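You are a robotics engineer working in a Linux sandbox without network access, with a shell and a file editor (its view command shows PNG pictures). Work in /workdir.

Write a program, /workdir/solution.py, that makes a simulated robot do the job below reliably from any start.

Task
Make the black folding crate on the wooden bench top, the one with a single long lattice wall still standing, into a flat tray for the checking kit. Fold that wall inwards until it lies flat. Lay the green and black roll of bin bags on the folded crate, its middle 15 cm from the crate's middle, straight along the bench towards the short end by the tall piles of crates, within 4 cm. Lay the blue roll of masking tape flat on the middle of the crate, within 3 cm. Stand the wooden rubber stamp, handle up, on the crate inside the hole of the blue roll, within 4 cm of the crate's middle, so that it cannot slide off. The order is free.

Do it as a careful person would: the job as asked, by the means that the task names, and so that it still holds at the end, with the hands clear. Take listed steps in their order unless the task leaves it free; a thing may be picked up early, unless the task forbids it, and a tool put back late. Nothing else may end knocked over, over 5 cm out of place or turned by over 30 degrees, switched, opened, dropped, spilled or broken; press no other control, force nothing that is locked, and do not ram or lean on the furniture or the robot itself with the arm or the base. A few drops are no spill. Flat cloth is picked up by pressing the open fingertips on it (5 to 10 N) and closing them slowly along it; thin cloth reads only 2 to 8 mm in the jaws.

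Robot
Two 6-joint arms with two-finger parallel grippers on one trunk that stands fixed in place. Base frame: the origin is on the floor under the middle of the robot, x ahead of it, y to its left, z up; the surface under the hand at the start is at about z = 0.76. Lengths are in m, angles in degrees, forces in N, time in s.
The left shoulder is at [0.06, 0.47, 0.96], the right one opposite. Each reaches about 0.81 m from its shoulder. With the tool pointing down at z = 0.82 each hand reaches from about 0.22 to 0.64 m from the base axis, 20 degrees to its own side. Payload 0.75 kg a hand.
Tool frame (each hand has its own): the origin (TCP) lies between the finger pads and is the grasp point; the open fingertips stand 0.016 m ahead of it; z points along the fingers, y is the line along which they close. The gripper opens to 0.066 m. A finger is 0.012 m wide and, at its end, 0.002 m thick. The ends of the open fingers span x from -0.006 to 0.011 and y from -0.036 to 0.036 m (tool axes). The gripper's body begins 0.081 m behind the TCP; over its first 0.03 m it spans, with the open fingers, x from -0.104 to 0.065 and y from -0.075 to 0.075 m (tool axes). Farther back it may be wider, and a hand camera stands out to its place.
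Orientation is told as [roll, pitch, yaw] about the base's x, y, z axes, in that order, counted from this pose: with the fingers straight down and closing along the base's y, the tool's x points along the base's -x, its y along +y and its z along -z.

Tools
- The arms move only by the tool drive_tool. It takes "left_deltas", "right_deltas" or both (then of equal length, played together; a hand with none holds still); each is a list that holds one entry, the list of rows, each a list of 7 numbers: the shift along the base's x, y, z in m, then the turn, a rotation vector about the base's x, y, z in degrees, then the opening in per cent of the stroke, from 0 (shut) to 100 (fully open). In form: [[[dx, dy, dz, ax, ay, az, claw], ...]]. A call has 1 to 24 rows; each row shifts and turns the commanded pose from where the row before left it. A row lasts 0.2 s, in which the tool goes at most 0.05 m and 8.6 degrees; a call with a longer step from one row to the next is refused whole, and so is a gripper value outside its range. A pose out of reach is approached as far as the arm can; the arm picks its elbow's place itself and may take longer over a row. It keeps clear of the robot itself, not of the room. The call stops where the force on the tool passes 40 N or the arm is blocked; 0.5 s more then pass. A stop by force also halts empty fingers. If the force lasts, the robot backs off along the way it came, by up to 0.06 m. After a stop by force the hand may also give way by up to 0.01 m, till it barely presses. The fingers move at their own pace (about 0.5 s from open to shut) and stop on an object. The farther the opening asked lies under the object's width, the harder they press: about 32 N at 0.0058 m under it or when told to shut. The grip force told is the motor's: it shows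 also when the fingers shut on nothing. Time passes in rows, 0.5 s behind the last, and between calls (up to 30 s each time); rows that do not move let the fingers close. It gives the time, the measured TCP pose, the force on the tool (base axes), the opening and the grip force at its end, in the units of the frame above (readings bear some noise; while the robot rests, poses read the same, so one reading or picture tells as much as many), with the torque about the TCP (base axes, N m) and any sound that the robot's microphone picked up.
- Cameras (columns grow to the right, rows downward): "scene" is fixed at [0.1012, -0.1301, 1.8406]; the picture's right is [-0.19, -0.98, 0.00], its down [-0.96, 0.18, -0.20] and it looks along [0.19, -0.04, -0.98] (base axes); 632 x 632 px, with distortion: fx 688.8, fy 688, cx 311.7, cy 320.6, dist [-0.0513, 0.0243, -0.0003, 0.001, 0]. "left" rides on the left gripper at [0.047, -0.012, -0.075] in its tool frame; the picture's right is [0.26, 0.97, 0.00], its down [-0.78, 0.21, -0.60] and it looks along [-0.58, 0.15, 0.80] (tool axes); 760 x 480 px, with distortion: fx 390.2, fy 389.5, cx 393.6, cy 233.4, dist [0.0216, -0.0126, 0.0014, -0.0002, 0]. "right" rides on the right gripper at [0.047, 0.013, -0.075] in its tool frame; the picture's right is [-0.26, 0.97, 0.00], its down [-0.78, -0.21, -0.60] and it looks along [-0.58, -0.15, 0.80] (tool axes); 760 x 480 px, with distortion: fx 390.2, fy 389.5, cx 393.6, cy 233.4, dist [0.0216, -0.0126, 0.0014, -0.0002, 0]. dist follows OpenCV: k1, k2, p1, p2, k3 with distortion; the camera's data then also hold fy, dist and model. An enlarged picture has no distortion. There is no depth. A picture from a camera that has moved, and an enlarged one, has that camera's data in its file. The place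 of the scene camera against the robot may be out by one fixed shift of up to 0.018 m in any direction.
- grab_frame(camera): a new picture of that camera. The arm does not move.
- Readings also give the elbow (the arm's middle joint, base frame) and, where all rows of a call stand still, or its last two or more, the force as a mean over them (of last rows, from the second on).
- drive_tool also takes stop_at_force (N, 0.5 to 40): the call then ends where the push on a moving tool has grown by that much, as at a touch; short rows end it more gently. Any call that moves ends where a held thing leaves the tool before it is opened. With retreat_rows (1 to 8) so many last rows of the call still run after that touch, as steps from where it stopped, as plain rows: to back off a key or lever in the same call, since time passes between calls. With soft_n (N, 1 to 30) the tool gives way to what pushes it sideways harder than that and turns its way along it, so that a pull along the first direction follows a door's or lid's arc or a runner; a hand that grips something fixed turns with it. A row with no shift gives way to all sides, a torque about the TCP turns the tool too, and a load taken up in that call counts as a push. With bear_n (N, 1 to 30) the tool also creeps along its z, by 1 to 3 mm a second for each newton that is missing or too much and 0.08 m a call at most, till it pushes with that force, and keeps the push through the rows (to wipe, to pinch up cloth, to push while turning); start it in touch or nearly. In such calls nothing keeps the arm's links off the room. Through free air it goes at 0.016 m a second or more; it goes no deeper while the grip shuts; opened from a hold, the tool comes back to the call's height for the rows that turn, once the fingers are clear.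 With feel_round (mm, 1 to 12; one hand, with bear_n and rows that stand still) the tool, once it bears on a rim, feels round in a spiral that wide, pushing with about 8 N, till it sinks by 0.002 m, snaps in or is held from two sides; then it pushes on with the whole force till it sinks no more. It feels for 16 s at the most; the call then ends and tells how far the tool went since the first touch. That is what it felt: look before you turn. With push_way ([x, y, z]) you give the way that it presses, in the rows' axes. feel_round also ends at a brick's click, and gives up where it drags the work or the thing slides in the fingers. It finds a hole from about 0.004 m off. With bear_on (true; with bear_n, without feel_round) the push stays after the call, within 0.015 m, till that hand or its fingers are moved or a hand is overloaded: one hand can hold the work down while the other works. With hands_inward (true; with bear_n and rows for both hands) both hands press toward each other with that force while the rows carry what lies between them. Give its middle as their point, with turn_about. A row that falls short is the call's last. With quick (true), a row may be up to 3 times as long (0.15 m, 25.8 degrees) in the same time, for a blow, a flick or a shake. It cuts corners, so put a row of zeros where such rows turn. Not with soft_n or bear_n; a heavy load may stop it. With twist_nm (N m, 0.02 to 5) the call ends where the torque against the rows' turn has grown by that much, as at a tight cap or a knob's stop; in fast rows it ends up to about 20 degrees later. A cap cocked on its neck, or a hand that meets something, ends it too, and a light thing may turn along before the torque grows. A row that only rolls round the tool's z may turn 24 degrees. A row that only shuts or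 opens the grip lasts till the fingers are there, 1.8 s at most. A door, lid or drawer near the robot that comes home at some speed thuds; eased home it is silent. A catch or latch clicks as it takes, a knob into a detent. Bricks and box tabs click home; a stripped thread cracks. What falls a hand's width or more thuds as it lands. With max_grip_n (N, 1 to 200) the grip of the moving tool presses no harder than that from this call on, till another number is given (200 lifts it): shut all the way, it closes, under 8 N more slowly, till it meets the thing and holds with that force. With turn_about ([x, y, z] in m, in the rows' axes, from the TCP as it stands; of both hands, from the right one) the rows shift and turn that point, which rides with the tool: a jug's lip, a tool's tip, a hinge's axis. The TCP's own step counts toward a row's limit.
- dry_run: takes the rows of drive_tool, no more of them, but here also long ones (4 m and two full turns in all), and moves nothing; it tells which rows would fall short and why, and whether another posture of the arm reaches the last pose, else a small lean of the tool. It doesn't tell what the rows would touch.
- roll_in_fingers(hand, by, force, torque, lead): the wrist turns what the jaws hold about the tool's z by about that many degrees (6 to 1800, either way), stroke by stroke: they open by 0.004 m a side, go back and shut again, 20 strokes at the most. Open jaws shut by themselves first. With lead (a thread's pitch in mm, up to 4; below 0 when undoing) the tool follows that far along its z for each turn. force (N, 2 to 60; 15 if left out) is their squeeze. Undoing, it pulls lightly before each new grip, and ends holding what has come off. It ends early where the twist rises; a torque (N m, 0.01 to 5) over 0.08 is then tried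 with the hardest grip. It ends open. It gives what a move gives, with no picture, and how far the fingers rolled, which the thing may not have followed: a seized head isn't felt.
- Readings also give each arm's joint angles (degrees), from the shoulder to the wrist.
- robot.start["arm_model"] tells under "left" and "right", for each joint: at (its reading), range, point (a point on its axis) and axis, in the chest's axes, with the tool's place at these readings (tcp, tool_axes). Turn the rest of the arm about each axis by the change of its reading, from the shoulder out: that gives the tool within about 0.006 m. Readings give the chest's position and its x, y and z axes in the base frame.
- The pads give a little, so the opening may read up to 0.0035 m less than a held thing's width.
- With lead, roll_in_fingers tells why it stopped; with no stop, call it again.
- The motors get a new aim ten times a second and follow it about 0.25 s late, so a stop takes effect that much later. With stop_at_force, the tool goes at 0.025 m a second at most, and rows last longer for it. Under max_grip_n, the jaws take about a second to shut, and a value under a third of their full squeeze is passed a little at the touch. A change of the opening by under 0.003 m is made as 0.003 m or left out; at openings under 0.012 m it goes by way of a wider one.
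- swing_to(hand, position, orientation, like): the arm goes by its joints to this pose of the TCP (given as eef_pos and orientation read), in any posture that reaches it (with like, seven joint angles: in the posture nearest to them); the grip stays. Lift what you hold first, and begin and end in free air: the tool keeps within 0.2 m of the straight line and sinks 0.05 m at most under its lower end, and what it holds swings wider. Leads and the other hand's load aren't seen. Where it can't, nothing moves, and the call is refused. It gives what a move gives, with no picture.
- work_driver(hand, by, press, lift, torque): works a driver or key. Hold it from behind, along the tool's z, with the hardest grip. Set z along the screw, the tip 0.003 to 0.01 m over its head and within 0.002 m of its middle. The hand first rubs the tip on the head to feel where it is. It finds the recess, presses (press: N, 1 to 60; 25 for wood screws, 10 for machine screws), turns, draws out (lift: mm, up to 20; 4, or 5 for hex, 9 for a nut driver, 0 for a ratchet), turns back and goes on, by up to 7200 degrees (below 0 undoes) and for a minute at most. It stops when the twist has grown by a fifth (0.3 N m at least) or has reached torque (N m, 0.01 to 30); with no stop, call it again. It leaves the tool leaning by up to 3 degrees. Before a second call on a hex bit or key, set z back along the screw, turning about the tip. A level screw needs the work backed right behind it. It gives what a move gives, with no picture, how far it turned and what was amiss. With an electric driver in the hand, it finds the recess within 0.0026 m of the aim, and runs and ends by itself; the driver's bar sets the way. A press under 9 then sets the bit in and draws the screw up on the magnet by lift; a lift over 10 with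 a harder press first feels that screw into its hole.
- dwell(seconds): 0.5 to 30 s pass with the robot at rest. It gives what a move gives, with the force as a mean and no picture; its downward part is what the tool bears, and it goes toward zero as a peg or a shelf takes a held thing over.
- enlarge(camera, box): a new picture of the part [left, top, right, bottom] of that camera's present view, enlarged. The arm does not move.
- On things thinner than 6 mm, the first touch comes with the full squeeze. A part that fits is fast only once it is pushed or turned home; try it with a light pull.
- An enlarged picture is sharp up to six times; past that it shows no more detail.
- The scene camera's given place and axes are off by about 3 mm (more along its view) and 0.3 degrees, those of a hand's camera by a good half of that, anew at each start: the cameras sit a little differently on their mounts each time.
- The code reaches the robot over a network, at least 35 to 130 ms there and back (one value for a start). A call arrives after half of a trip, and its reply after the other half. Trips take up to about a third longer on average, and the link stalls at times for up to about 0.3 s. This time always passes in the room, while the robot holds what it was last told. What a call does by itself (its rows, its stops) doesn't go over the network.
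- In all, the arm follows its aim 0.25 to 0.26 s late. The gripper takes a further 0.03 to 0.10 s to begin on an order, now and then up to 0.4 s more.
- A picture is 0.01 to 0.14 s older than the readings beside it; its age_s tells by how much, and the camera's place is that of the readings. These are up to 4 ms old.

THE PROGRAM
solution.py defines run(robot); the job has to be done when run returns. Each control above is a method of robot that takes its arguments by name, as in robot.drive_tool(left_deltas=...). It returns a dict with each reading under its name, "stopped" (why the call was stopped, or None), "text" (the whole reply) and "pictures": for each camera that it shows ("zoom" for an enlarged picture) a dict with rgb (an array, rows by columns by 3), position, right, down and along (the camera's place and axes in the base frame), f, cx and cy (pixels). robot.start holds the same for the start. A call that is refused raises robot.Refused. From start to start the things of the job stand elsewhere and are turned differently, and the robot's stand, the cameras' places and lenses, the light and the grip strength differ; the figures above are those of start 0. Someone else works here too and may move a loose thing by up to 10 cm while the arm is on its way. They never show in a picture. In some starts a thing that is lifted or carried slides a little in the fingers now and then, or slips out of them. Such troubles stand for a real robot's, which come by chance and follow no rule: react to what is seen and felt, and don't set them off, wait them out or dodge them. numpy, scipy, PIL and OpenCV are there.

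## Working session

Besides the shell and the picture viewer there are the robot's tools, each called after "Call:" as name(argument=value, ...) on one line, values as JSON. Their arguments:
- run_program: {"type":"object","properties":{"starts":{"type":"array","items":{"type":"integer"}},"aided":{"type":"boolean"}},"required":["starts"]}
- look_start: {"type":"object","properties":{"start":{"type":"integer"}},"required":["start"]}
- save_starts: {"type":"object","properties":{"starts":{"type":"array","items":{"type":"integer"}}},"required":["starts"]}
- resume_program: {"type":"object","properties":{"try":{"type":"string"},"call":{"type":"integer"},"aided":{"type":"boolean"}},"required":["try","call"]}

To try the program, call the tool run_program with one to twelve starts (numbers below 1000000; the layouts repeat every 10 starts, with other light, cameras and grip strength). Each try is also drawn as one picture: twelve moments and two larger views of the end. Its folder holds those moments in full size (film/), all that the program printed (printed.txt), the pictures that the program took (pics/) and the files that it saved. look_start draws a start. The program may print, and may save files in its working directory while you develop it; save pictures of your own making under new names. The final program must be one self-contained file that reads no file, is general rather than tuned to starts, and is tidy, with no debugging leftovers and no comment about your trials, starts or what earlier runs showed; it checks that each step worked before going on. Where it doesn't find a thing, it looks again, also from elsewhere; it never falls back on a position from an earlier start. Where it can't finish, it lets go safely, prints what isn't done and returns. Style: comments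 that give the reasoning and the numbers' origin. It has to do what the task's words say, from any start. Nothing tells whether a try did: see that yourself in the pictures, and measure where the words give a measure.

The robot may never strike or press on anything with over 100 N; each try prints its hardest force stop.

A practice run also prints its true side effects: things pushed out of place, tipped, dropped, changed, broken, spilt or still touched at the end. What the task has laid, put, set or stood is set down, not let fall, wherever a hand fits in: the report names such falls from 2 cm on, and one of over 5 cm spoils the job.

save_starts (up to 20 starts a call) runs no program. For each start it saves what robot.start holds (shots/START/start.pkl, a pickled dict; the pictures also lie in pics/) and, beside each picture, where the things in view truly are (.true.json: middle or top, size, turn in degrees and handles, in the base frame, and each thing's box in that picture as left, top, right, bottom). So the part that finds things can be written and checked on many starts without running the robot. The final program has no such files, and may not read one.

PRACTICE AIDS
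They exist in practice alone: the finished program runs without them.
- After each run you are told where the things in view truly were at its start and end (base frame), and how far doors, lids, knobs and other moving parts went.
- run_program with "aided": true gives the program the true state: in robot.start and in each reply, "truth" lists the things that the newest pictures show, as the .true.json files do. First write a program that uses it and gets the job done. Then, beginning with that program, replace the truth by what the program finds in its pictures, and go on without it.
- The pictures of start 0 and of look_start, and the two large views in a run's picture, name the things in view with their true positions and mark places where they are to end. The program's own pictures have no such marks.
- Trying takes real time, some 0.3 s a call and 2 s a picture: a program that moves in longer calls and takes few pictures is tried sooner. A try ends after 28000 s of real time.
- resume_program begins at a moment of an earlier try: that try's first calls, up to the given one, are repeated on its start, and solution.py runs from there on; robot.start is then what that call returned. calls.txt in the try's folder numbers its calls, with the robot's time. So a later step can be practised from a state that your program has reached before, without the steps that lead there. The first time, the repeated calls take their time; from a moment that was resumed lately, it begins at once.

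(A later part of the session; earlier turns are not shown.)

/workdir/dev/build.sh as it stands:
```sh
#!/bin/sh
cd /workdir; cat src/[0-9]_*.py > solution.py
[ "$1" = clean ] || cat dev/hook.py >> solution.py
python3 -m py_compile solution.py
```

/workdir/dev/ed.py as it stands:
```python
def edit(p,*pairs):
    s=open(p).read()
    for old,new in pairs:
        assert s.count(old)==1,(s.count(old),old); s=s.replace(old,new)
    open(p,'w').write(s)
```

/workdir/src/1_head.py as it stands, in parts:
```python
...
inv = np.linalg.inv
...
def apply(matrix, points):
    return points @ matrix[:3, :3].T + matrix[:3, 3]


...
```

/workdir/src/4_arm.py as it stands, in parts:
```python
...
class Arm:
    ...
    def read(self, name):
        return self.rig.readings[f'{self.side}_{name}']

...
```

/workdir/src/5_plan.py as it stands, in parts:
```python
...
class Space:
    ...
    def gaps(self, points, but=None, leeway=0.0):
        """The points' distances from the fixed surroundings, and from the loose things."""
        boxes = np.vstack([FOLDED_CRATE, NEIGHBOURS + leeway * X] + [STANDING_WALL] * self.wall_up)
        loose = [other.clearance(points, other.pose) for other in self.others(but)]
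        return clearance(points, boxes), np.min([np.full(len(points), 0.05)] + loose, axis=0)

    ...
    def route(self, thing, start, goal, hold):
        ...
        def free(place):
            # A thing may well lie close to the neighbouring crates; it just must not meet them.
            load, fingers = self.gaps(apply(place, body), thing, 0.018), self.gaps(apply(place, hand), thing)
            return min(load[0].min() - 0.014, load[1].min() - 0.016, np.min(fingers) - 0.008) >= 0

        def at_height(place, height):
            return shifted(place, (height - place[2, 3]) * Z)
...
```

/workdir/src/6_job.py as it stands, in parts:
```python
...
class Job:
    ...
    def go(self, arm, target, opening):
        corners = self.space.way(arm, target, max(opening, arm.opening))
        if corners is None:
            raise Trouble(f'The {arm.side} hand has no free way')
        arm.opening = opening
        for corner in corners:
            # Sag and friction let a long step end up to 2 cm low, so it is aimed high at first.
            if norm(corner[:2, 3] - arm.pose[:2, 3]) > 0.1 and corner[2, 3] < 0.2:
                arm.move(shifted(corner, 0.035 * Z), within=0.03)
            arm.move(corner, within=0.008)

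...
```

Call:
run_program(starts=[102,203,205,206], aided=true)

```text
start 102: the program ran to its end; ended at 242 s after 161 calls; force stops 0; side effects: none; picture: runs/026_start102/film.png
truly, at the start (base frame, m): side flap middle [0.206, -0.18, 0.858], turned to 90.0 degrees (shut 0.0, open 90.0); roll of bin bags middle [0.511, -0.361, 0.829], turned 0.0 degrees; folding crate middle [0.391, -0.18, 0.782], turned -90.0 degrees; masking tape middle [0.496, -0.03, 0.814], turned -90.0 degrees; rubber stamp middle [0.511, -0.18, 0.841], turned -90.0 degrees; release bar middle [0.391, -0.038, 0.779], slid to -0.0 (shut 0.0, open 0.007); end flap middle [0.391, 0.023, 0.777], turned to -0.0 degrees (shut 0.0, open 90.0); release bar middle [0.392, -0.322, 0.779], slid to -0.0 (shut 0.0, open 0.007); end flap middle [0.392, -0.384, 0.777], turned to -0.0 degrees (shut 0.0, open 90.0); side flap middle [0.496, -0.18, 0.794], turned to -0.0 degrees (shut 0.0, open 90.0); red tape scrap middle [0.512, 0.172, 0.765], its own corners [[0.539, 0.2, 0.774], [0.476, 0.154, 0.76], [0.485, 0.141, 0.76], [0.546, 0.193, 0.761]], 97% lying open; clamshell lid middle [0.73, 0.06, 1.026], turned to 180.0 degrees (shut 0.0, open 180.0); clamshell lid middle [0.73, 0.06, 1.031], turned to 180.0 degrees (shut 0.0, open 180.0); clamshell lid middle [0.73, 0.06, 1.02], turned to 180.0 degrees (shut 0.0, open 180.0); clamshell lid middle [0.73, 0.06, 1.037], turned to 180.0 degrees (shut 0.0, open 180.0); clamshell lid middle [0.73, 0.06, 1.043], turned to 180.0 degrees (shut 0.0, open 180.0)
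truly, at the end (base frame, m): side flap middle [0.286, -0.18, 0.794], turned to -0.0 degrees (shut 0.0, open 90.0); roll of bin bags middle [0.397, -0.329, 0.829], turned 0.0 degrees; folding crate middle [0.391, -0.18, 0.782], turned -90.0 degrees; masking tape middle [0.389, -0.181, 0.814], turned -103.0 degrees; rubber stamp middle [0.393, -0.179, 0.807], turned -89.0 degrees; end flap middle [0.392, -0.384, 0.777], turned to -0.0 degrees (shut 0.0, open 90.0)
truly, parts that move: side flap turns from 0 (shut) to 90 (open) degrees: 90 at the start, -0 to 90 on the way, -0 at the end; release bar slides from 0 (shut) to 7 (open) mm: -0 at the start, -0 to -0 on the way, -0 at the end; end flap turns from 0 (shut) to 90 (open) degrees: -0 at the start, -0 to -0 on the way, -0 at the end; end flap turns from 0 (shut) to 90 (open) degrees: -0 at the start, -0 to -0 on the way, -0 at the end; side flap turns from 0 (shut) to 90 (open) degrees: -0 at the start, -0 to -0 on the way, -0 at the end; clamshell lid turns from 0 (shut) to 180 (open) degrees: 180 at the start, 180 to 180 on the way, 180 at the end; clamshell lid turns from 0 (shut) to 180 (open) degrees: 180 at the start, 180 to 180 on the way, 180 at the end; clamshell lid turns from 0 (shut) to 180 (open) degrees: 180 at the start, 180 to 180 on the way, 180 at the end
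The wall lies flat and the kit is in place.

start 203: the program ran to its end; ended at 231 s after 155 calls; force stops 0; side effects: none; picture: runs/026_start203/film.png
truly, at the start (base frame, m): side flap middle [0.255, -0.152, 0.858], turned to 90.0 degrees (shut 0.0, open 90.0); roll of bin bags middle [0.56, -0.333, 0.829], turned 0.0 degrees; folding crate middle [0.44, -0.152, 0.782], turned -90.0 degrees; masking tape middle [0.545, -0.002, 0.814], turned -90.0 degrees; rubber stamp middle [0.56, -0.152, 0.841], turned -90.0 degrees; release bar middle [0.44, -0.01, 0.779], slid to -0.0 (shut 0.0, open 0.007); end flap middle [0.44, 0.052, 0.777], turned to -0.0 degrees (shut 0.0, open 90.0); end flap middle [0.44, -0.355, 0.777], turned to -0.0 degrees (shut 0.0, open 90.0); release bar middle [0.44, -0.294, 0.779], slid to -0.0 (shut 0.0, open 0.007); side flap middle [0.545, -0.152, 0.794], turned to -0.0 degrees (shut 0.0, open 90.0); red tape scrap middle [0.562, 0.172, 0.764], its own corners [[0.59, 0.2, 0.775], [0.526, 0.154, 0.76], [0.535, 0.141, 0.76], [0.596, 0.193, 0.762]], 95% lying open
truly, at the end (base frame, m): side flap middle [0.337, -0.151, 0.794], turned to -0.0 degrees (shut 0.0, open 90.0); roll of bin bags middle [0.448, -0.301, 0.829], turned 0.0 degrees; folding crate middle [0.442, -0.151, 0.782], turned -90.0 degrees; masking tape middle [0.443, -0.153, 0.814], turned -112.0 degrees; rubber stamp middle [0.444, -0.153, 0.807], turned -89.0 degrees; marker pen middle [0.4, 0.5, 0.769], turned 0.0 degrees; end flap middle [0.441, -0.354, 0.777], turned to -0.0 degrees (shut 0.0, open 90.0)
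truly, parts that move: side flap turns from 0 (shut) to 90 (open) degrees: 90 at the start, 89.7 to 90 on the way, 89.7 at the end; release bar slides from 0 (shut) to 7 (open) mm: -0 at the start, -0 to -0 on the way, -0 at the end; end flap turns from 0 (shut) to 90 (open) degrees: -0 at the start, -0 to -0 on the way, -0 at the end; end flap turns from 0 (shut) to 90 (open) degrees: -0 at the start, -0 to -0 on the way, -0 at the end; side flap turns from 0 (shut) to 90 (open) degrees: -0 at the start, -0 to -0 on the way, -0 at the end; side flap turns from 0 (shut) to 90 (open) degrees: 90 at the start, -0 to 90 on the way, -0 at the end; end flap turns from 0 (shut) to 90 (open) degrees: -0 at the start, -0 to -0 on the way, -0 at the end; labelled clamshell lid turns from 0 (shut) to 180 (open) degrees: 180.6 at the start, 180.6 to 180.6 on the way, 180.6 at the end
The wall lies flat and the kit is in place.

start 205: the program ran to its end; ended at 230 s after 159 calls; force stops 0; side effects: none; picture: runs/026_start205/film.png
truly, at the start (base frame, m): side flap middle [0.2, -0.1, 0.858], turned to 90.0 degrees (shut 0.0, open 90.0); roll of bin bags middle [0.505, -0.281, 0.829], turned 0.0 degrees; folding crate middle [0.385, -0.1, 0.782], turned -90.0 degrees; masking tape middle [0.49, 0.05, 0.814], turned -90.0 degrees; rubber stamp middle [0.505, -0.1, 0.841], turned -90.0 degrees; release bar middle [0.385, 0.042, 0.779], slid to -0.0 (shut 0.0, open 0.007); end flap middle [0.385, 0.103, 0.777], turned to -0.0 degrees (shut 0.0, open 90.0); side flap middle [0.49, -0.1, 0.794], turned to -0.0 degrees (shut 0.0, open 90.0); release bar middle [0.385, -0.242, 0.779], slid to -0.0 (shut 0.0, open 0.007); end flap middle [0.385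, -0.304, 0.777], turned to -0.0 degrees (shut 0.0, open 90.0); red tape scrap middle [0.512, 0.221, 0.764], its own corners [[0.54, 0.249, 0.775], [0.476, 0.204, 0.76], [0.485, 0.191, 0.76], [0.546, 0.242, 0.762]], 96% lying open; clamshell lid middle [0.73, 0.11, 1.026], turned to 180.0 degrees (shut 0.0, open 180.0); clamshell lid middle [0.73, 0.11, 1.031], turned to 180.0 degrees (shut 0.0, open 180.0); clamshell lid middle [0.73, 0.11, 1.02], turned to 180.0 degrees (shut 0.0, open 180.0); clamshell lid middle [0.73, 0.11, 1.037], turned to 180.0 degrees (shut 0.0, open 180.0); clamshell lid middle [0.73, 0.11, 1.043], turned to 180.0 degrees (shut 0.0, open 180.0)
truly, at the end (base frame, m): side flap middle [0.28, -0.1, 0.794], turned to -0.0 degrees (shut 0.0, open 90.0); roll of bin bags middle [0.391, -0.25, 0.829], turned 0.0 degrees; folding crate middle [0.385, -0.1, 0.782], turned -90.0 degrees; masking tape middle [0.38, -0.109, 0.814], turned -88.0 degrees; rubber stamp middle [0.385, -0.106, 0.807], turned -88.0 degrees; end flap middle [0.385, -0.304, 0.777], turned to -0.0 degrees (shut 0.0, open 90.0); spent backing paper middle [0.525, 0.379, 0.772], its own corners [[0.491, 0.487, 0.76], [0.461, 0.36, 0.801], [0.538, 0.348, 0.805], [0.569, 0.49, 0.761]], 52% lying open
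truly, parts that move: side flap turns from 0 (shut) to 90 (open) degrees: 90 at the start, -0 to 90 on the way, -0 at the end; release bar slides from 0 (shut) to 7 (open) mm: -0 at the start, -0 to -0 on the way, -0 at the end; end flap turns from 0 (shut) to 90 (open) degrees: -0 at the start, -0 to -0 on the way, -0 at the end; side flap turns from 0 (shut) to 90 (open) degrees: -0 at the start, -0 to -0 on the way, -0 at the end; end flap turns from 0 (shut) to 90 (open) degrees: -0 at the start, -0 to -0 on the way, -0 at the end; clamshell lid turns from 0 (shut) to 180 (open) degrees: 180 at the start, 180 to 180 on the way, 180 at the end; clamshell lid turns from 0 (shut) to 180 (open) degrees: 180 at the start, 180 to 180 on the way, 180 at the end; clamshell lid turns from 0 (shut) to 180 (open) degrees: 180 at the start, 180 to 180 on the way, 180 at the end
The wall lies flat and the kit is in place.

start 206: the program ran to its end; ended at 253 s after 161 calls; force stops 0; side effects: none; picture: runs/026_start206/film.png
truly, at the start (base frame, m): side flap middle [0.21, -0.166, 0.858], turned to 90.0 degrees (shut 0.0, open 90.0); roll of bin bags middle [0.518, -0.345, 0.829], turned 0.0 degrees; folding crate middle [0.395, -0.165, 0.782], turned -90.0 degrees; masking tape middle [0.5, -0.014, 0.814], turned -90.0 degrees; rubber stamp middle [0.515, -0.164, 0.841], turned -90.0 degrees; release bar middle [0.394, -0.023, 0.779], slid to -0.0 (shut 0.0, open 0.007); end flap middle [0.393, 0.039, 0.777], turned to -0.0 degrees (shut 0.0, open 90.0); release bar middle [0.396, -0.307, 0.779], slid to -0.0 (shut 0.0, open 0.007); end flap middle [0.396, -0.368, 0.777], turned to -0.0 degrees (shut 0.0, open 90.0); side flap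 middle [0.5, -0.164, 0.794], turned to -0.0 degrees (shut 0.0, open 90.0); red tape scrap middle [0.512, 0.222, 0.765], its own corners [[0.539, 0.25, 0.774], [0.476, 0.204, 0.76], [0.485, 0.191, 0.76], [0.546, 0.243, 0.761]], 97% lying open; labelled clamshell lid middle [0.722, -0.22, 0.923], turned to 180.6 degrees (shut 0.0, open 180.0); labelled clamshell lid middle [0.722, -0.22, 0.917], turned to 180.6 degrees (shut 0.0, open 180.0); vegetable label middle [0.719, -0.208, 0.915], turned 93.0 degrees; labelled clamshell lid middle [0.722, -0.22, 0.911], turned to 180.6 degrees (shut 0.0, open 180.0); labelled clamshell lid middle [0.722, -0.22, 0.905], turned to 180.6 degrees (shut 0.0, open 180.0)
truly, at the end (base frame, m): side flap middle [0.293, -0.165, 0.794], turned to -0.0 degrees (shut 0.0, open 90.0); roll of bin bags middle [0.405, -0.314, 0.829], turned 0.0 degrees; folding crate middle [0.398, -0.164, 0.782], turned -89.0 degrees; masking tape middle [0.397, -0.164, 0.814], turned -90.0 degrees; rubber stamp middle [0.396, -0.164, 0.807], turned -88.0 degrees; end flap middle [0.4, -0.367, 0.777], turned to -0.0 degrees (shut 0.0, open 90.0); release bar middle [0.399, -0.306, 0.779], slid to -0.0 (shut 0.0, open 0.007); spent backing paper middle [0.525, 0.379, 0.772], its own corners [[0.491, 0.487, 0.76], [0.461, 0.36, 0.801], [0.538, 0.348, 0.805], [0.569, 0.49, 0.761]], 52% lying open
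truly, parts that move: side flap turns from 0 (shut) to 90 (open) degrees: 90 at the start, 90 to 90 on the way, 90 at the end; release bar slides from 0 (shut) to 7 (open) mm: -0 at the start, -0 to -0 on the way, -0 at the end; end flap turns from 0 (shut) to 90 (open) degrees: -0 at the start, -0 to -0 on the way, -0 at the end; end flap turns from 0 (shut) to 90 (open) degrees: -0 at the start, -0 to -0 on the way, -0 at the end; side flap turns from 0 (shut) to 90 (open) degrees: -0 at the start, -0 to -0 on the way, -0 at the end; labelled clamshell lid turns from 0 (shut) to 180 (open) degrees: 180.6 at the start, 180.6 to 180.6 on the way, 180.6 at the end; labelled clamshell lid turns from 0 (shut) to 180 (open) degrees: 180.6 at the start, 180.6 to 180.6 on the way, 180.6 at the end; labelled clamshell lid turns from 0 (shut) to 180 (open) degrees: 180.6 at the start, 180.6 to 180.6 on the way, 180.6 at the end
The masking tape is not where it was.
The wall lies flat and the kit is in place.
```

```bash
cd /workdir && python - <<'E'
import glob,numpy as np
R=[(f[-15:-10],)+tuple(l.split()) for f in sorted(glob.glob('runs/026*/steps.txt')) for l in open(f)]
A=np.array([r[3:] for r in R],float)
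for lo,hi in((0,10),(10,30),(30,100),(100,250),(250,900)):
    a=A[(A[:,0]>=lo)&(A[:,0]<hi)]; print(lo,hi,len(a),'xy p50/max',np.percentile(np.hypot(a[:,2],a[:,3]),[50,100]).round(),'z min/p50/max',np.percentile(a[:,4],[0,50,100]).round(),'deg',np.percentile(a[:,5],[50,100]))
print([r for r,a in zip(R,A) if a[4]<-9 and a[1]<170])
E
grep -n -B8 -A8 TROUBLE runs/026_start206/log.txt | cut -c1-200; grep -h STOP runs/026*/log.txt | cut -c1-200
```

```text
0 10 130 xy p50/max [1. 5.] z min/p50/max [-9. -2.  8.] deg [0.4 1.4]
10 30 110 xy p50/max [2. 7.] z min/p50/max [-20.   1.  17.] deg [0.6 2. ]
30 100 103 xy p50/max [4. 9.] z min/p50/max [-31.   2.  19.] deg [0.7 3.1]
100 250 22 xy p50/max [3. 7.] z min/p50/max [-27. -16.  12.] deg [2.2 3.3]
250 900 56 xy p50/max [ 6. 10.] z min/p50/max [-12.   1.  29.] deg [1.3 3.5]
[('rt102', '52', 'r', '17', '82', '-6.5', '-0.3', '-16.7', '1.9'), ('rt102', '82', 'r', '18', '117', '-1.0', '0.5', '-17.6', '1.2'), ('rt102', '107', 'r', '548', '152', '-3.6', '-5.0', '-11.8', '1.9'), ('rt102', '132', 'r', '36', '124', '-4.4', '-5.1', '-26.0', '3.1'), ('rt102', '139', 'r', '31', '124', '0.1', '0.3', '-13.7', '1.6'), ('rt203', '91', 'r', '18', '117', '0.5', '0.0', '-17.3', '1.0'), ('rt203', '109', 'r', '589', '134', '-1.9', '-8.5', '-10.7', '1.3'), ('rt203', '120', 'r', '21', '84', '-0.9', '-2.4', '-20.0', '1.2'), ('rt203', '121', 'r', '20', '84', '-2.2', '-2.0', '-11.9', '1.7'), ('rt203', '127', 'r', '33', '124', '-3.8', '-2.3', '-9.6', '1.1'), ('rt205', '84', 'r', '18', '116', '-1.8', '0.9', '-17.8', '1.0'), ('rt205', '106', 'r', '608', '134', '0.4', '-6.9', '-9.3', '1.5'), ('rt205', '122', 'r', '22', '80', '-3.2', '-0.8', '-10.6', '0.9'), ('rt205', '128', 'r', '35', '120', '-2.8', '0.3', '-9.5', '1.0'), ('rt205', '135', 'r', '61', '120', '-1.5',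 '1.2', '-10.1', '1.5'), ('rt206', '81', 'r', '9', '100', '-0.5', '-0.8', '-9.4', '1.0'), ('rt206', '125', 'r', '20', '85', '-3.7', '-2.8', '-18.5', '1.8'), ('rt206', '126', 'r', '19', '85', '-1.3', '-1.2', '-10.2', '0.9'), ('rt206', '132', 'r', '38', '129', '-1.7', '-2.2', '-9.5', '0.7')]
43-    #97 hand (-1 -0 86|-0 -0 0) 0.02 true(-3 -1 89|yaw -87 tilt 2)
44-  #102 set_down done
45-#105 t=158 survey cpu 2 crate (388 -169 761|-0 0 0) wall_up False moved [3. 1. 0.] -0.0
46-    roll of bin bags (7 -149 68|-0 -0 -0) 0.00 true(4 -150 69|yaw 0 tilt 2) OK
47-    rubber stamp (-2 -0 47|-0 -0 2) 0.00 true(-2 0 47|yaw -88 tilt 0) OK
48-    masking tape (105 150 55|-0 -0 -1) 0.00 true(107 149 54|yaw -90 tilt 0) 
49-  plan cpu 5.5 masking tape ('right', 'take', '(117 105 65|3 -28 14)', 'd 0.537', 'goal', '(-2 -0 55|0 0 -15)', 'put', '(-2 -47 64|0 -28 0)', 'open 44 28', ['(105 150 75|-0 -0 -1)', '(55 80 75|-0 -
50-    #108 rest (91 109 54|-0 0 -24) 0.00 true(90 102 54|yaw -90 tilt 0)
51:  #108 TROUBLE in take The masking tape is not where it was
52-  #109 back_off done
53-  #115 slots (1 54 176|5 -15 40) [36, 60, 70, 68, 46] [1.  0.8 0.8 0.9 0.8] [-0.1 -0.3  0.5 -0.2 -1.6  1.3] [-15.7  -4.8   1.7]
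54-#115 t=187 survey cpu 7 crate (388 -169 761|-0 0 0) wall_up False moved [3. 1. 0.] -0.0
55-    roll of bin bags (7 -149 68|0 -0 -0) 0.00 true(4 -150 69|yaw 0 tilt 2) OK
56-    rubber stamp (-2 -1 47|-0 -0 1) 0.00 true(-2 0 47|yaw -88 tilt 0) OK
57-    masking tape (88 103 54|0 -0 -1) 0.00 true(90 102 54|yaw -90 tilt 0) 
58-  plan cpu 4.5 masking tape ('right', 'take', '(111 62 64|5 -21 29)', 'd 0.517', 'goal', '(-2 -1 55|0 0 0)', 'put', '(21 -41 64|5 -21 30)', 'open 44 28', ['(88 103 74|0 -0 -1)', '(61 72 74|0 -0 -1)
59-    #117 rest (88 103 55|0 -0 -2) 0.00 true(90 102 54|yaw -90 tilt 0)
```

```bash
cd /workdir && python - <<'E'
exec(open('dev/ed.py').read())
edit('src/5_plan.py',
('''            load, fingers = self.gaps(apply(place, body), thing, 0.018), self.gaps(apply(place, hand), thing)
            return min(load[0].min() - 0.014, load[1].min() - 0.016, np.min(fingers) - 0.008) >= 0
''','''            load, fingers = self.gaps(apply(place, body), thing, 0.018), self.gaps(apply(place, hand), thing)
            # The soft arm may sink by 14 mm on a level move, and a loose thing is easily upset.
            return min(load[0].min() - 0.014, load[1].min() - 0.021, np.min(fingers) - 0.008) >= 0
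'''))
edit('src/6_job.py',('let a long step end up to 2 cm low, so','let a long step end over 1 cm low, so'))
E
sh dev/build.sh
```

```text
(no output)
```

Call:
resume_program(try="021_start102", call=162, aided=true)

```text
start 102: the program ran to its end; ended at 657 s after 286 calls; force stops 0; side effects: stamp tipped; picture: runs/027_start102/film.png
truly, at the start (base frame, m): side flap middle [0.206, -0.18, 0.858], turned to 90.0 degrees (shut 0.0, open 90.0); roll of bin bags middle [0.511, -0.361, 0.829], turned 0.0 degrees; folding crate middle [0.391, -0.18, 0.782], turned -90.0 degrees; masking tape middle [0.496, -0.03, 0.814], turned -90.0 degrees; rubber stamp middle [0.511, -0.18, 0.841], turned -90.0 degrees; release bar middle [0.391, -0.038, 0.779], slid to -0.0 (shut 0.0, open 0.007); end flap middle [0.391, 0.023, 0.777], turned to -0.0 degrees (shut 0.0, open 90.0); release bar middle [0.392, -0.322, 0.779], slid to -0.0 (shut 0.0, open 0.007); end flap middle [0.392, -0.384, 0.777], turned to -0.0 degrees (shut 0.0, open 90.0); side flap middle [0.496, -0.18, 0.794], turned to -0.0 degrees (shut 0.0, open 90.0); red tape scrap middle [0.512, 0.172, 0.765], its own corners [[0.539, 0.2, 0.774], [0.476, 0.154, 0.76], [0.485, 0.141, 0.76], [0.546, 0.193, 0.761]], 97% lying open; clamshell lid middle [0.73, 0.06, 1.026], turned to 180.0 degrees (shut 0.0, open 180.0); clamshell lid middle [0.73, 0.06, 1.031], turned to 180.0 degrees (shut 0.0, open 180.0); clamshell lid middle [0.73, 0.06, 1.02], turned to 180.0 degrees (shut 0.0, open 180.0); clamshell lid middle [0.73, 0.06, 1.037], turned to 180.0 degrees (shut 0.0, open 180.0); clamshell lid middle [0.73, 0.06, 1.043], turned to 180.0 degrees (shut 0.0, open 180.0)
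truly, at the end (base frame, m): side flap middle [0.286, -0.179, 0.794], turned to -0.0 degrees (shut 0.0, open 90.0); roll of bin bags middle [0.397, -0.331, 0.829], turned 0.0 degrees; folding crate middle [0.391, -0.179, 0.782], turned -90.0 degrees; masking tape middle [0.261, -0.055, 0.814], turned -153.0 degrees; rubber stamp middle [0.289, -0.172, 0.825], turned 179.0 degrees; marker pen middle [0.35, 0.5, 0.769], turned 0.0 degrees; end flap middle [0.391, -0.383, 0.777], turned to -0.0 degrees (shut 0.0, open 90.0); scrap tub middle [0.3, 0.815, 0.825], turned -88.0 degrees
truly, parts that move: side flap turns from 0 (shut) to 90 (open) degrees: 90 at the start, 90 to 90 on the way, 90 at the end; release bar slides from 0 (shut) to 7 (open) mm: -0 at the start, -0 to -0 on the way, -0 at the end; end flap turns from 0 (shut) to 90 (open) degrees: -0 at the start, -0 to -0 on the way, -0 at the end; end flap turns from 0 (shut) to 90 (open) degrees: -0 at the start, -0 to -0 on the way, -0 at the end; side flap turns from 0 (shut) to 90 (open) degrees: -0 at the start, -0 to -0 on the way, -0 at the end; clamshell lid turns from 0 (shut) to 180 (open) degrees: 180 at the start, 180 to 180 on the way, 180 at the end; clamshell lid turns from 0 (shut) to 180 (open) degrees: 180 at the start, 180 to 180 on the way, 180 at the end; clamshell lid turns from 0 (shut) to 180 (open) degrees: 180 at the start, 180 to 180 on the way, 180 at the end
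The masking tape is not where it was.
The rubber stamp is not where it was.
The right hand stays 0.018 m from its aim.
The right hand stays 0.289 m from its aim.
The right hand stays 0.289 m from its aim.
The right hand stays 0.288 m from its aim.
The right hand stays 0.287 m from its aim.
The right hand stays 0.286 m from its aim.
The right hand stays 0.285 m from its aim.
The right hand stays 0.283 m from its aim.
The right hand stays 0.282 m from its aim.
The right hand stays 0.280 m from its aim.
The right hand stays 0.278 m from its aim.
The right hand stays 0.275 m from its aim.
The right hand stays 0.272 m from its aim.
The right hand stays 0.269 m from its aim.
The right hand stays 0.265 m from its aim.
The right hand stays 0.261 m from its aim.
The right hand stays 0.256 m from its aim.
The right hand stays 0.249 m from its aim.
The right hand stays 0.242 m from its aim.
The right hand stays 0.186 m from its aim.
Not done: placing the rubber stamp, placing the masking tape
```

```bash
cd /workdir && grep -v "back_off done" runs/027_start102/log.txt | cut -c1-330 | head -75; grep -n "" runs/027_start102/steps.txt | sed -n 80,112p | tr '\n' ';'
```

```text
#2 t=224 survey cpu 5 crate (391 -170 765|-0 0 -0) wall_up False moved [0. 0. 0.] -0.0
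    roll of bin bags (6 -151 68|0 -0 -0) 0.00 true(6 -152 69|yaw 0 tilt 2) OK
    rubber stamp (-2 85 41|-11 -122 -124) 0.01 true(-1 85 40|yaw -89 tilt 89) 
    masking tape (-3 -8 55|-0 -0 0) 0.02 true(-1 -8 66|yaw -104 tilt 16) 
  #5 slots (-9 8 242|2 4 -42) [85] [0.6] [-0.9 -0.4 -0.4  5.  -0.4  1.1] [-0.2  0.9  0.4]
  #8 slots (-149 53 239|-1 -0 0) [85, 130] [0.9 0.7] [-1.7 -1.1  0.2  4.7 -0.2  0.3] [-2.4 10.5 -1.3]
  #11 slots (-49 48 290|0 0 40) [85, 130, 99] [1.  0.7 0.8] [-2.  -1.2  1.6  4.7 -1.6  0.1] [-3.1 12.3  5.1]
  #13 slots (-145 -46 244|0 1 80) [85, 130, 99, 109] [1.5 0.7 1.  0.9] [-1.5  0.2  0.1  4.7 -1.3  0.7] [-3.9  5.8  7. ]
  #19 slots (-51 -49 166|-0 0 40) [85, 130, 99, 109, 47] [1.5 0.7 0.9 0.9 0.9] [-1.5  0.3  0.1  4.7 -1.4  0.6] [-4.2  5.3  7.9]
#19 t=260 survey cpu 14 crate (391 -170 765|-0 0 -0) wall_up False moved [0. 0. 0.] -0.0
    roll of bin bags (6 -151 68|0 -0 -0) 0.00 true(6 -152 69|yaw 0 tilt 2) OK
    rubber stamp (-2 86 42|-13 -119 -125) 0.02 true(-1 85 40|yaw -89 tilt 89) 
    masking tape (-2 -8 66|17 0 0) 0.00 true(-1 -8 66|yaw -104 tilt 16) 
  plan cpu 0.1 rubber stamp None
  plan cpu 4.0 masking tape ('right', 'take', '(-43 12 81|11 -2 61)', 'd 0.413', 'goal', '(-105 80 55|0 0 0)', 'put', '(-146 104 64|-4 6 60)', 'open 44 38', ['(-2 -8 101|17 0 0)', '(-36 21 101|11 0 0)', '(-36 21 110|11 0 0)', '(-105 80 110|0 0 0)', '(-105 80 94|0 0 0)'])
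    #21 rest (-3 -8 66|17 0 1) 0.00 true(-1 -8 66|yaw -104 tilt 16)
    #24 rest (-3 -9 66|17 -0 2) 0.00 true(-1 -8 66|yaw -104 tilt 16)
    #27 rest (-4 -9 66|17 0 4) 0.00 true(-1 -8 66|yaw -104 tilt 16)
  #29 take done
    #30 rest (-7 -8 66|16 -1 6) 0.00 true(-5 -8 66|yaw -105 tilt 15)
    #30 hand (-7 -8 66|16 -1 7) 0.00 true(-5 -8 66|yaw -105 tilt 15)
    #33 hand (-1 -9 99|17 0 -0) 0.00 true(1 -8 99|yaw -114 tilt 17)
    #36 hand (-35 22 107|12 -1 1) 0.00 true(-32 22 107|yaw -112 tilt 12)
    #38 hand (-38 21 107|11 -0 1) 0.00 true(-35 21 107|yaw -113 tilt 11)
    #40 hand (-107 77 111|0 0 -0) 0.00 true(-104 77 111|yaw -113 tilt 1)
    #43 hand (-105 82 94|0 -0 0) 0.00 true(-102 82 95|yaw -113 tilt 1)
    #44 ABOVE (-102 82 95|0 -0 -0) 0.00 true(-102 81 95|yaw -113 tilt 1)
  #55 set_down done
  #61 slots (-46 50 176|0 -0 40) [85, 130, 99, 109, 47, 62] [1.6 0.6 0.8 1.  0.9 1. ] [-1.7  0.   0.2  4.8 -1.3  0.4] [-4.1  6.5  6.7]
#61 t=327 survey cpu 12 crate (391 -170 765|-0 0 -0) wall_up False moved [0. 0. 0.] -0.0
    roll of bin bags (6 -151 68|0 -0 -0) 0.00 true(6 -152 69|yaw 0 tilt 2) OK
    rubber stamp (-2 78 38|-10 -129 -125) 0.08 true(-1 79 37|yaw 84 tilt 95) 
    masking tape (-105 79 55|0 -0 -0) 0.00 true(-104 78 54|yaw -113 tilt 0) 
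  plan cpu 0.1 rubber stamp None
  plan cpu 4.6 masking tape ('right', 'take', '(-151 92 63|0 -0 75)', 'd 0.432', 'goal', '(-105 80 55|0 0 -30)', 'put', '(-138 113 63|0 0 45)', 'open 44 38', ['(-105 79 71|0 -0 -0)', '(-105 80 71|0 0 -30)'])
    #64 rest (-107 79 55|-0 -0 0) 0.00 true(-104 78 54|yaw -113 tilt 0)
    #67 rest (-107 79 55|-0 -0 1) 0.00 true(-104 78 54|yaw -113 tilt 0)
    #70 rest (-107 78 55|0 -0 4) 0.00 true(-104 78 54|yaw -113 tilt 0)
  #76 take done
    #77 rest (-109 78 55|0 -0 8) 0.00 true(-107 78 55|yaw -114 tilt 0)
    #77 hand (-109 78 56|0 0 8) 0.00 true(-107 78 55|yaw -114 tilt 0)
    #79 hand (-106 81 71|-0 -0 0) 0.00 true(-103 81 71|yaw -123 tilt 0)
    #82 hand (-106 80 73|0 -0 -30) 0.00 true(-103 79 73|yaw -153 tilt 0)
    #83 ABOVE (-103 80 73|-0 -0 -30) 0.00 true(-103 79 73|yaw -153 tilt 0)
  #89 set_down done
  #95 slots (-48 54 176|0 -0 40) [85, 130, 99, 109, 47, 62, 59] [1.7 0.7 0.8 1.1 0.9 1.  0.8] [-1.7 -0.1  0.2  4.8 -1.3  0.4] [-4.1  6.8  6.4]
#95 t=385 survey cpu 15 crate (391 -170 765|-0 0 -0) wall_up False moved [0. 0. 0.] -0.0
    roll of bin bags (6 -151 68|0 -0 -0) 0.00 true(6 -152 69|yaw 0 tilt 2) OK
    rubber stamp (-2 78 37|10 129 123) 0.07 true(-1 79 37|yaw 84 tilt 95) 
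    masking tape (-105 80 55|0 -0 -0) 0.00 true(-105 79 54|yaw -153 tilt 0) 
  plan cpu 0.0 rubber stamp None
  plan cpu 5.1 masking tape ('right', 'take', '(-151 92 63|0 -0 75)', 'd 0.431', 'goal', '(-105 80 55|0 0 -30)', 'put', '(-138 113 63|0 0 45)', 'open 44 38', ['(-105 80 71|0 -0 -0)', '(-105 80 71|0 0 -30)'])
    #98 rest (-107 79 55|0 0 -1) 0.00 true(-105 79 54|yaw -153 tilt 0)
    #101 rest (-53 109 56|-2 0 4) 1.00 true(-129 124 54|yaw -153 tilt 0)
  #101 TROUBLE in take The masking tape is not where it was
  #108 slots (-200 101 173|0 -0 20) [85, 130, 99, 109, 47, 62, 59, 86] [1.7 0.6 0.8 1.1 0.9 1.  0.8 0.8] [-1.7 -0.1  0.2  4.8 -1.3  0.4] [-4.1  6.7  6.2]
#108 t=423 survey cpu 14 crate (391 -170 765|-0 0 -0) wall_up False moved [0. 0. 0.] -0.0
    roll of bin bags (6 -151 68|0 0 0) 0.00 true(6 -152 69|yaw 0 tilt 2) OK
    rubber stamp (-2 78 38|-13 -126 -122) 0.09 true(-1 79 37|yaw 84 tilt 95) 
    masking tape (-131 124 55|0 -0 -0) 0.00 true(-129 124 54|yaw -153 tilt 0) 
  plan cpu 0.1 rubber stamp None
  plan cpu 0.4 rubber stamp None
  plan cpu 0.9 rubber stamp ('right', 'take', '(-0 49 63|5 8 87)', 'd 0.508', 'goal', '(-105 0 65|82 -82 -60)', 'put', '(-84 -0 97|28 -0 -178)', 'open 58 52', ['(-2 78 87|-13 -126 -122)', '(-105 0 87|82 -82 -60)'])
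    #111 rest (-5 74 42|30 122 128) 0.17 true(-1 79 37|yaw 84 tilt 95)
    #113 rest (-6 69 43|30 120 130) 0.28 true(-1 79 37|yaw 84 tilt 95)
    #115 rest (-9 51 49|22 121 125) 0.24 true(-1 79 37|yaw 84 tilt 95)
  #115 TROUBLE in take The rubber stamp is not where it was
  #122 slots (-48 52 173|-0 -1 40) [85, 130, 99, 109, 47, 62, 59, 86, 56] [1.7 0.6 0.8 1.1 0.9 0.9 0.8 0.8 0.8] [-1.8 -0.1  0.2  4.8 -1.2  0.3] [-4.1  6.7  6.1]
#122 t=460 survey cpu 13 crate (391 -170 765|-0 0 -0) wall_up False moved [0. 0. 0.] -0.0
    roll of bin bags (6 -151 68|0 -0 -0) 0.00 true(6 -152 69|yaw 0 tilt 2) OK
    rubber stamp (-2 78 38|-10 -130 -124) 0.07 true(-1 79 37|yaw 84 tilt 95) 
    masking tape (-131 124 55|0 0 -0) 0.00 true(-129 124 54|yaw -153 tilt 0) 
  plan cpu 0.1 rubber stamp None
  plan cpu 0.4 rubber stamp None
  plan cpu 1.0 rubber stamp ('right', 'take', '(-0 96 45|6 0 86)', 'd 0.515', 'goal', '(-105 0 65|82 -82 -60)', 'put', '(-125 0 67|-19 -0 179)', 'open 44 52', ['(-2 78 88|-10 -130 -124)', '(-105 0 88|82 -82 -60)'])
80:123 r 76 118 -3.9 -0.5 -6.6 0.9;81:125 r 29 97 4.7 0.4 4.5 0.4;82:126 r 7 97 0.3 -0.0 -1.2 0.1;83:128 r 53 45 -0.9 -3.5 0.4 0.1;84:130 r 3 45 0.4 -0.1 -2.5 0.2;85:131 r 3 45 0.3 0.0 -2.7 0.3;86:132 r 3 45 0.3 -0.1 -2.7 0.3;87:133 r 3 45 0.3 0.1 -2.7 0.3;88:134 r 3 45 0.0 0.1 -2.7 0.2;89:135 r 3 45 -0.1 0.0 -2.7 0.1;90:138 r 51 91 -4.9 1.2 -9.7 1.4;91:139 r 11 91 -0.1 2.0 1.3 0.3;92:141 r 85 89 6.0 0.8 10.9 2.7;93:142 r 12 89 -0.5 -0.4 2.1 0.7;94:144 r 73 86 0.2 0.9 4.6 1.2;95:146 r 21 69 2.4 2.1 11.9 1.9;96:147 r 12 69 -1.3 -1.1 -1.1 0.3;97:148 r 2 69 -1.4 -1.5 -1.4 0.4;98:149 r 2 69 -1.0 -1.3 -1.2 0.4;99:150 r 2 69 -0.4 -1.3 -0.9 0.4;100:151 r 8 60 3.2 3.9 6.1 1.2;101:153 r 128 190 -1.5 -2.0 -12.3 1.5;102:154 r 422 322 0.8 6.3 10.6 2.7;103:155 r 12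 322 1.7 -2.1 4.2 0.7;104:157 r 366 205 -3.0 -3.4 -1.8 0.9;105:158 r 33 170 2.4 4.7 6.2 0.9;106:159 r 8 170 0.3 0.0 -1.2 0.3;107:161 r 69 131 -0.4 -3.2 -7.3 1.1;108:163 r 36 88 -1.4 -0.8 18.8 2.2;109:164 r 19 88 -1.4 -0.8 18.7 2.2;110:165 r 19 88 -1.4 -0.9 18.6 2.2;111:166 r 19 88 -1.4 -1.0 18.5 2.2;112:167 r 19 88 -1.4 -1.1 18.5 2.2;
```

```bash
cd /workdir && grep -v "back_off done" runs/027_start102/log.txt | cut -c1-330 | sed -n 76,104p; grep -E "^#(130|131|133|135|15[89]|16[0-9]|17[0-9]) " runs/027_start102/moves.txt | cut -c1-140; python - <<'E'
import pickle
from PIL import Image
import numpy as np
ims=[]
for n in (111,113,115,160,162):
    try: d=pickle.load(open('runs/027_start102/p%03d.pkl'%n,'rb'))
    except Exception as e: print(e); continue
    ims.append(np.array(Image.fromarray(d['pic']['rgb']).resize((570,360)))); print(n,d['st']['right_joint angles'])
ims+= [0*ims[0]]*(6-len(ims))
Image.fromarray(np.vstack([np.hstack(ims[:3]),np.hstack(ims[3:])])).save('/tmp/a.png')
E
```

```text
    #124 rest (-3 75 40|7 124 126) 0.12 true(-1 79 37|yaw 84 tilt 95)
    #127 rest (-3 79 38|7 127 121) 0.00 true(-1 79 37|yaw 84 tilt 95)
    #129 rest (-3 78 38|8 127 121) 0.00 true(-1 79 37|yaw 84 tilt 95)
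  #136 take done
    #137 rest (-8 77 37|1 131 123) 0.01 true(-6 77 36|yaw 80 tilt 97)
    #137 hand (-8 77 38|1 131 123) 0.01 true(-6 77 36|yaw 80 tilt 97)
    #140 hand (-2 80 89|10 130 124) 0.01 true(0 80 88|yaw 45 tilt 96)
    #143 hand (-58 37 93|49 -109 -93) 0.01 true(-56 39 89|yaw 140 tilt 104)
    #145 hand (-105 1 91|82 -82 -61) 0.01 true(-105 3 91|yaw 179 tilt 111)
  #153 set_down done
  #160 slots (-150 -50 169|0 -0 40) [85, 130, 99, 109, 47, 62, 59, 86, 56, 90] [1.7 0.6 0.8 1.2 0.9 0.9 0.8 0.9 0.8 0.9] [-1.8 -0.2  0.3  4.8 -1.2  0.3] [-3.6  7.1  5.9]
#160 t=527 survey cpu 15 crate (391 -170 765|-0 0 -0) wall_up False moved [0. 0. 0.] -0.0
    roll of bin bags (4 -151 68|0 -0 -0) 0.00 true(6 -152 69|yaw 0 tilt 2) OK
    rubber stamp (-102 7 67|78 -77 -61) 0.08 true(-102 7 65|yaw 179 tilt 107) 
    masking tape (-131 124 55|0 -0 -0) 0.00 true(-130 124 54|yaw -153 tilt 0) 
  plan cpu 1.6 rubber stamp ('right', 'take', '(-121 7 63|81 -0 -159)', 'd 0.303', 'goal', '(0 0 47|0 0 180)', 'put', '(0 0 66|37 -37 84)', 'open 58 52', ['(-102 7 90|78 -77 -61)', '(-85 6 90|71 -70 -86)', '(-85 6 111|71 -70 -86)', '(0 0 111|0 0 180)', '(0 0 87|0 0 180)'])
    #162 rest (-102 4 66|79 -81 -62) 0.00 true(-102 7 65|yaw 179 tilt 107)
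  #168 TROUBLE in take The right hand stays 0.018 m from its aim
  #175 TROUBLE in survey The right hand stays 0.289 m from its aim
  #181 TROUBLE in survey The right hand stays 0.289 m from its aim
  #187 TROUBLE in survey The right hand stays 0.288 m from its aim
  #193 TROUBLE in survey The right hand stays 0.287 m from its aim
  #199 TROUBLE in survey The right hand stays 0.286 m from its aim
  #205 TROUBLE in survey The right hand stays 0.285 m from its aim
  #211 TROUBLE in survey The right hand stays 0.283 m from its aim
  #217 TROUBLE in survey The right hand stays 0.282 m from its aim
  #223 TROUBLE in survey The right hand stays 0.280 m from its aim
  #229 TROUBLE in survey The right hand stays 0.278 m from its aim
  #235 TROUBLE in survey The right hand stays 0.275 m from its aim
#130 r n1  [ 1.2  2.9 -0.4] [391.9 -82.5 801. ] F[-11.6, -16.6, 4.0] w0.0439
#131 r n1  [-0.4  0.1  2.5] [391.8 -82.4 800.8] F[-10.3, -13.4, -0.7] w0.0437
#133 r n1  [-0.3  0.1  2.7] [391.8 -82.4 800.8] F[2.0, 0.0, -1.4] w0.0437
#135 r n1  [-0.  -0.1  2.7] [391.4 -82.4 800.8] F[16.2, 16.5, -5.2] w0.0434
#158 r n2  [  2.3   4.  -33.3] [ 250.2 -227.3  936. ] F[2.1, 2.2, 6.9] w0.066
#159 r n1  [-2.3 -4.8 -6.1] [ 248.1 -232.   928.6] F[0.2, 2.8, 7.4] w0.066
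#161 r n20  [-19.1  76.6 -27.3] [ 228.8 -158.5  893.7] F[-0.2, 7.0, 1.4] w0.0581
#163 r n2  [  0.3   4.8 -36.7] [ 228.3 -155.5  876.4] F[1.5, -1.4, 5.0] w0.0581
#164 r n1  [  0.8   1.8 -19.4] [ 228.3 -155.5  876.3] F[2.2, 0.0, 4.9] w0.0581
#165 r n1  [  0.8   1.8 -19.3] [ 228.3 -155.6  876.2] F[0.9, -0.6, 4.5] w0.0581
#166 r n1  [  0.8   1.9 -19.2] [ 228.3 -155.7  876.1] F[1.4, -0.8, 3.7] w0.0581
#167 r n1  [  0.8   2.  -19.1] [ 228.3 -155.8  876.1] F[1.3, -1.6, 3.9] w0.0581
#168 r n1  [  0.8   2.1 -19.1] [ 228.3 -155.9  876. ] F[1.7, -1.9, 4.2] w0.0581
#169 r n8  [ 1.7 -3.7 86.1] [ 229.3 -160.8  951.5] F[0.8, -2.0, -10.6] w0.0581
#170 r n24  [  21.6 -415.5  128.3] [ 235.8 -292.4 1002.4] F[2.7, 7.8, 4.1] w0.066
#171 r n17  [  17.6 -285.1   79.6] [ 235.2 -292.6 1003. ] F[5.5, 9.4, 4.6] w0.066
#172 r n17  [  18.2 -284.9   79. ] [ 234.6 -293.8 1001.9] F[7.2, 7.1, -2.0] w0.066
#173 r n17  [  18.7 -283.7   80.1] [ 233.6 -293.5 1003.9] F[9.0, 8.6, 2.6] w0.066
#174 r n17  [  19.8 -284.    78.1] [ 233.3 -293.9 1002.9] F[7.2, 8.5, 0.2] w0.066
#175 r n17  [  20.1 -283.6   79.1] [ 232.8 -294.4 1002.9] F[7.2, 8.2, 0.2] w0.066
#176 r n17  [  20.6 -283.1   79.1] [ 231.1 -294.3 1004.1] F[7.6, 8.1, 2.3] w0.066
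#177 r n17  [  22.3 -283.2   77.9] [ 230.7 -294.5 1003.4] F[7.3, 7.0, -0.7] w0.066
#178 r n16  [  22.7 -283.    78.6] [ 229.7 -294.8 1003.2] F[7.8, 7.9, 0.9] w0.066
#179 r n16  [  23.7 -282.7   78.8] [ 228.4 -295.7 1002.6] F[4.7, 8.0, -1.8] w0.066
111 [42.2, 31.6, 0.0, 74.5, -0.5, 82.3, -47.9]
113 [41.2, 34.7, 0.0, 75.9, 6.4, 78.4, -40.7]
115 [41.6, 35.5, 0.0, 85.1, 9.3, 66.9, -42.0]
160 [54.5, -4.0, 0.0, 120.9, -4.7, 64.1, 12.3]
162 [89.7, 11.7, 0.0, 131.4, -71.9, 61.8, -45.5]
```

View /tmp/a.png

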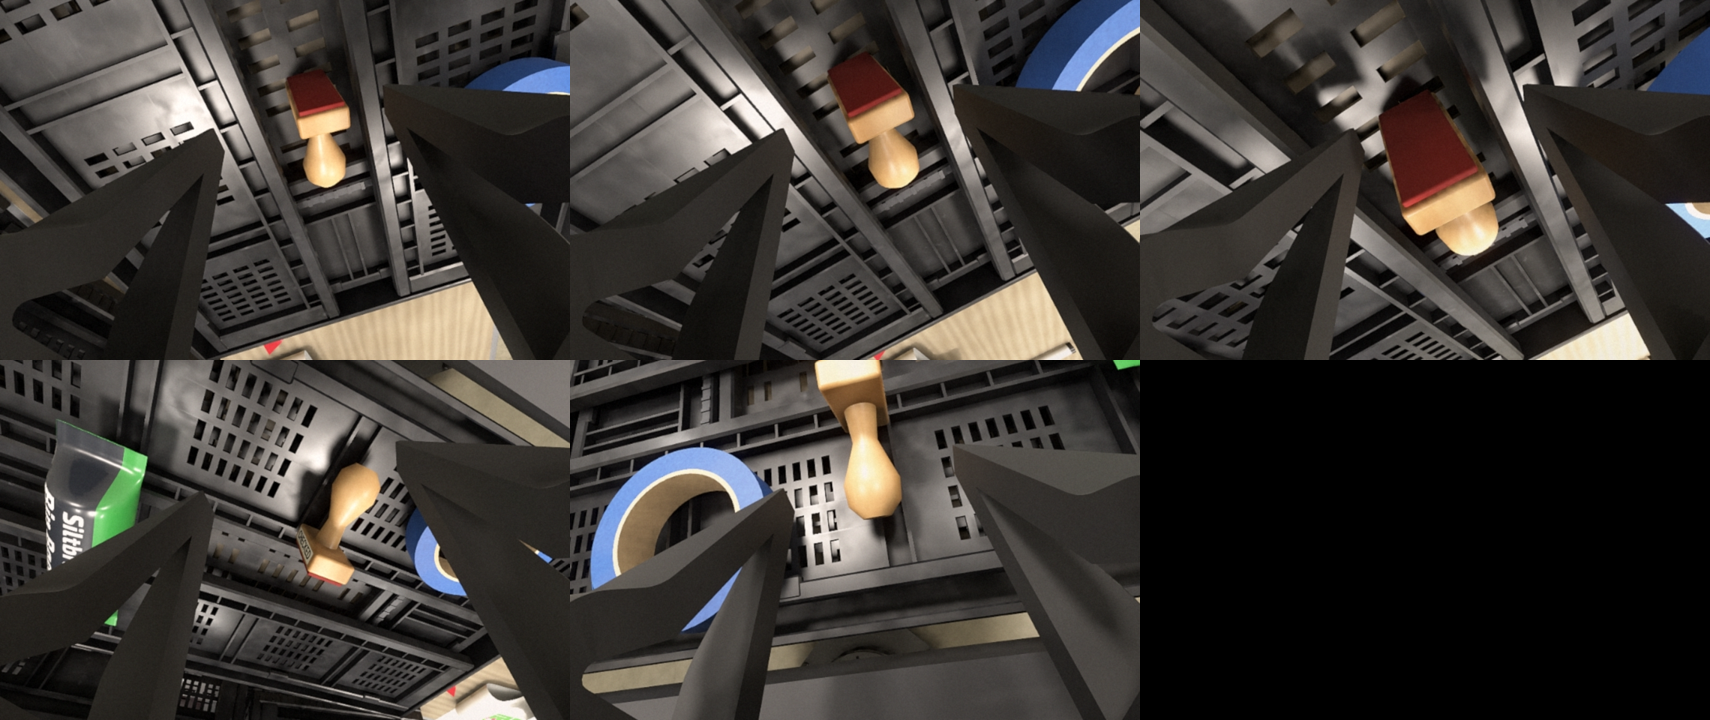

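```bash
cd /workdir
head -3 runs/027_start102/calls.txt; grep -c "" runs/027_start102/calls.txt; cat > solution.py <<'E'
import numpy as np
from scipy.spatial.transform import Rotation
def run(robot):
    r = robot.start
    print([l for l in r['text'].split('\n') if 'right' in l and 'force' not in l and 'torque' not in l])
    def dry(rows):
        print(rows, robot.dry_run(right_deltas=[rows])['text'][:330].replace('\n', ' | '))
    dry([[0, 0, -0.02, 0, 0, 0, 90]])
    dry([[0, 0, 0.08, 0, 0, 0, 90], [0.02, -0.41, 0.13, 0, 0, 0, 90]])
    # how low can the upright hand go over the plate
    R = Rotation.from_euler('xyz', r['right_orientation'], degrees=True).inv().as_rotvec(degrees=True).tolist()
    p = np.array(r['right_eef_pos'])
    for x in (0.1, 0.16, 0.19, 0.22):
        d = np.array([x, -0.15, 1.0]) - p - (0.1, 0, 0.1)
        t = robot.dry_run(right_deltas=[[[0.1, 0, 0.1, 0, 0, 0, 90], [0, 0, 0, *R, 90], [*d.tolist(), 0, 0, 0, 90], [0, 0, -0.25, 0, 0, 0, 90]]])['text']
        print(x, t[:260].replace('\n', ' | '))
E
```

```text
1 2.5 s drive_tool
2 7.2 s drive_tool
3 8.0 s drive_tool
448
```

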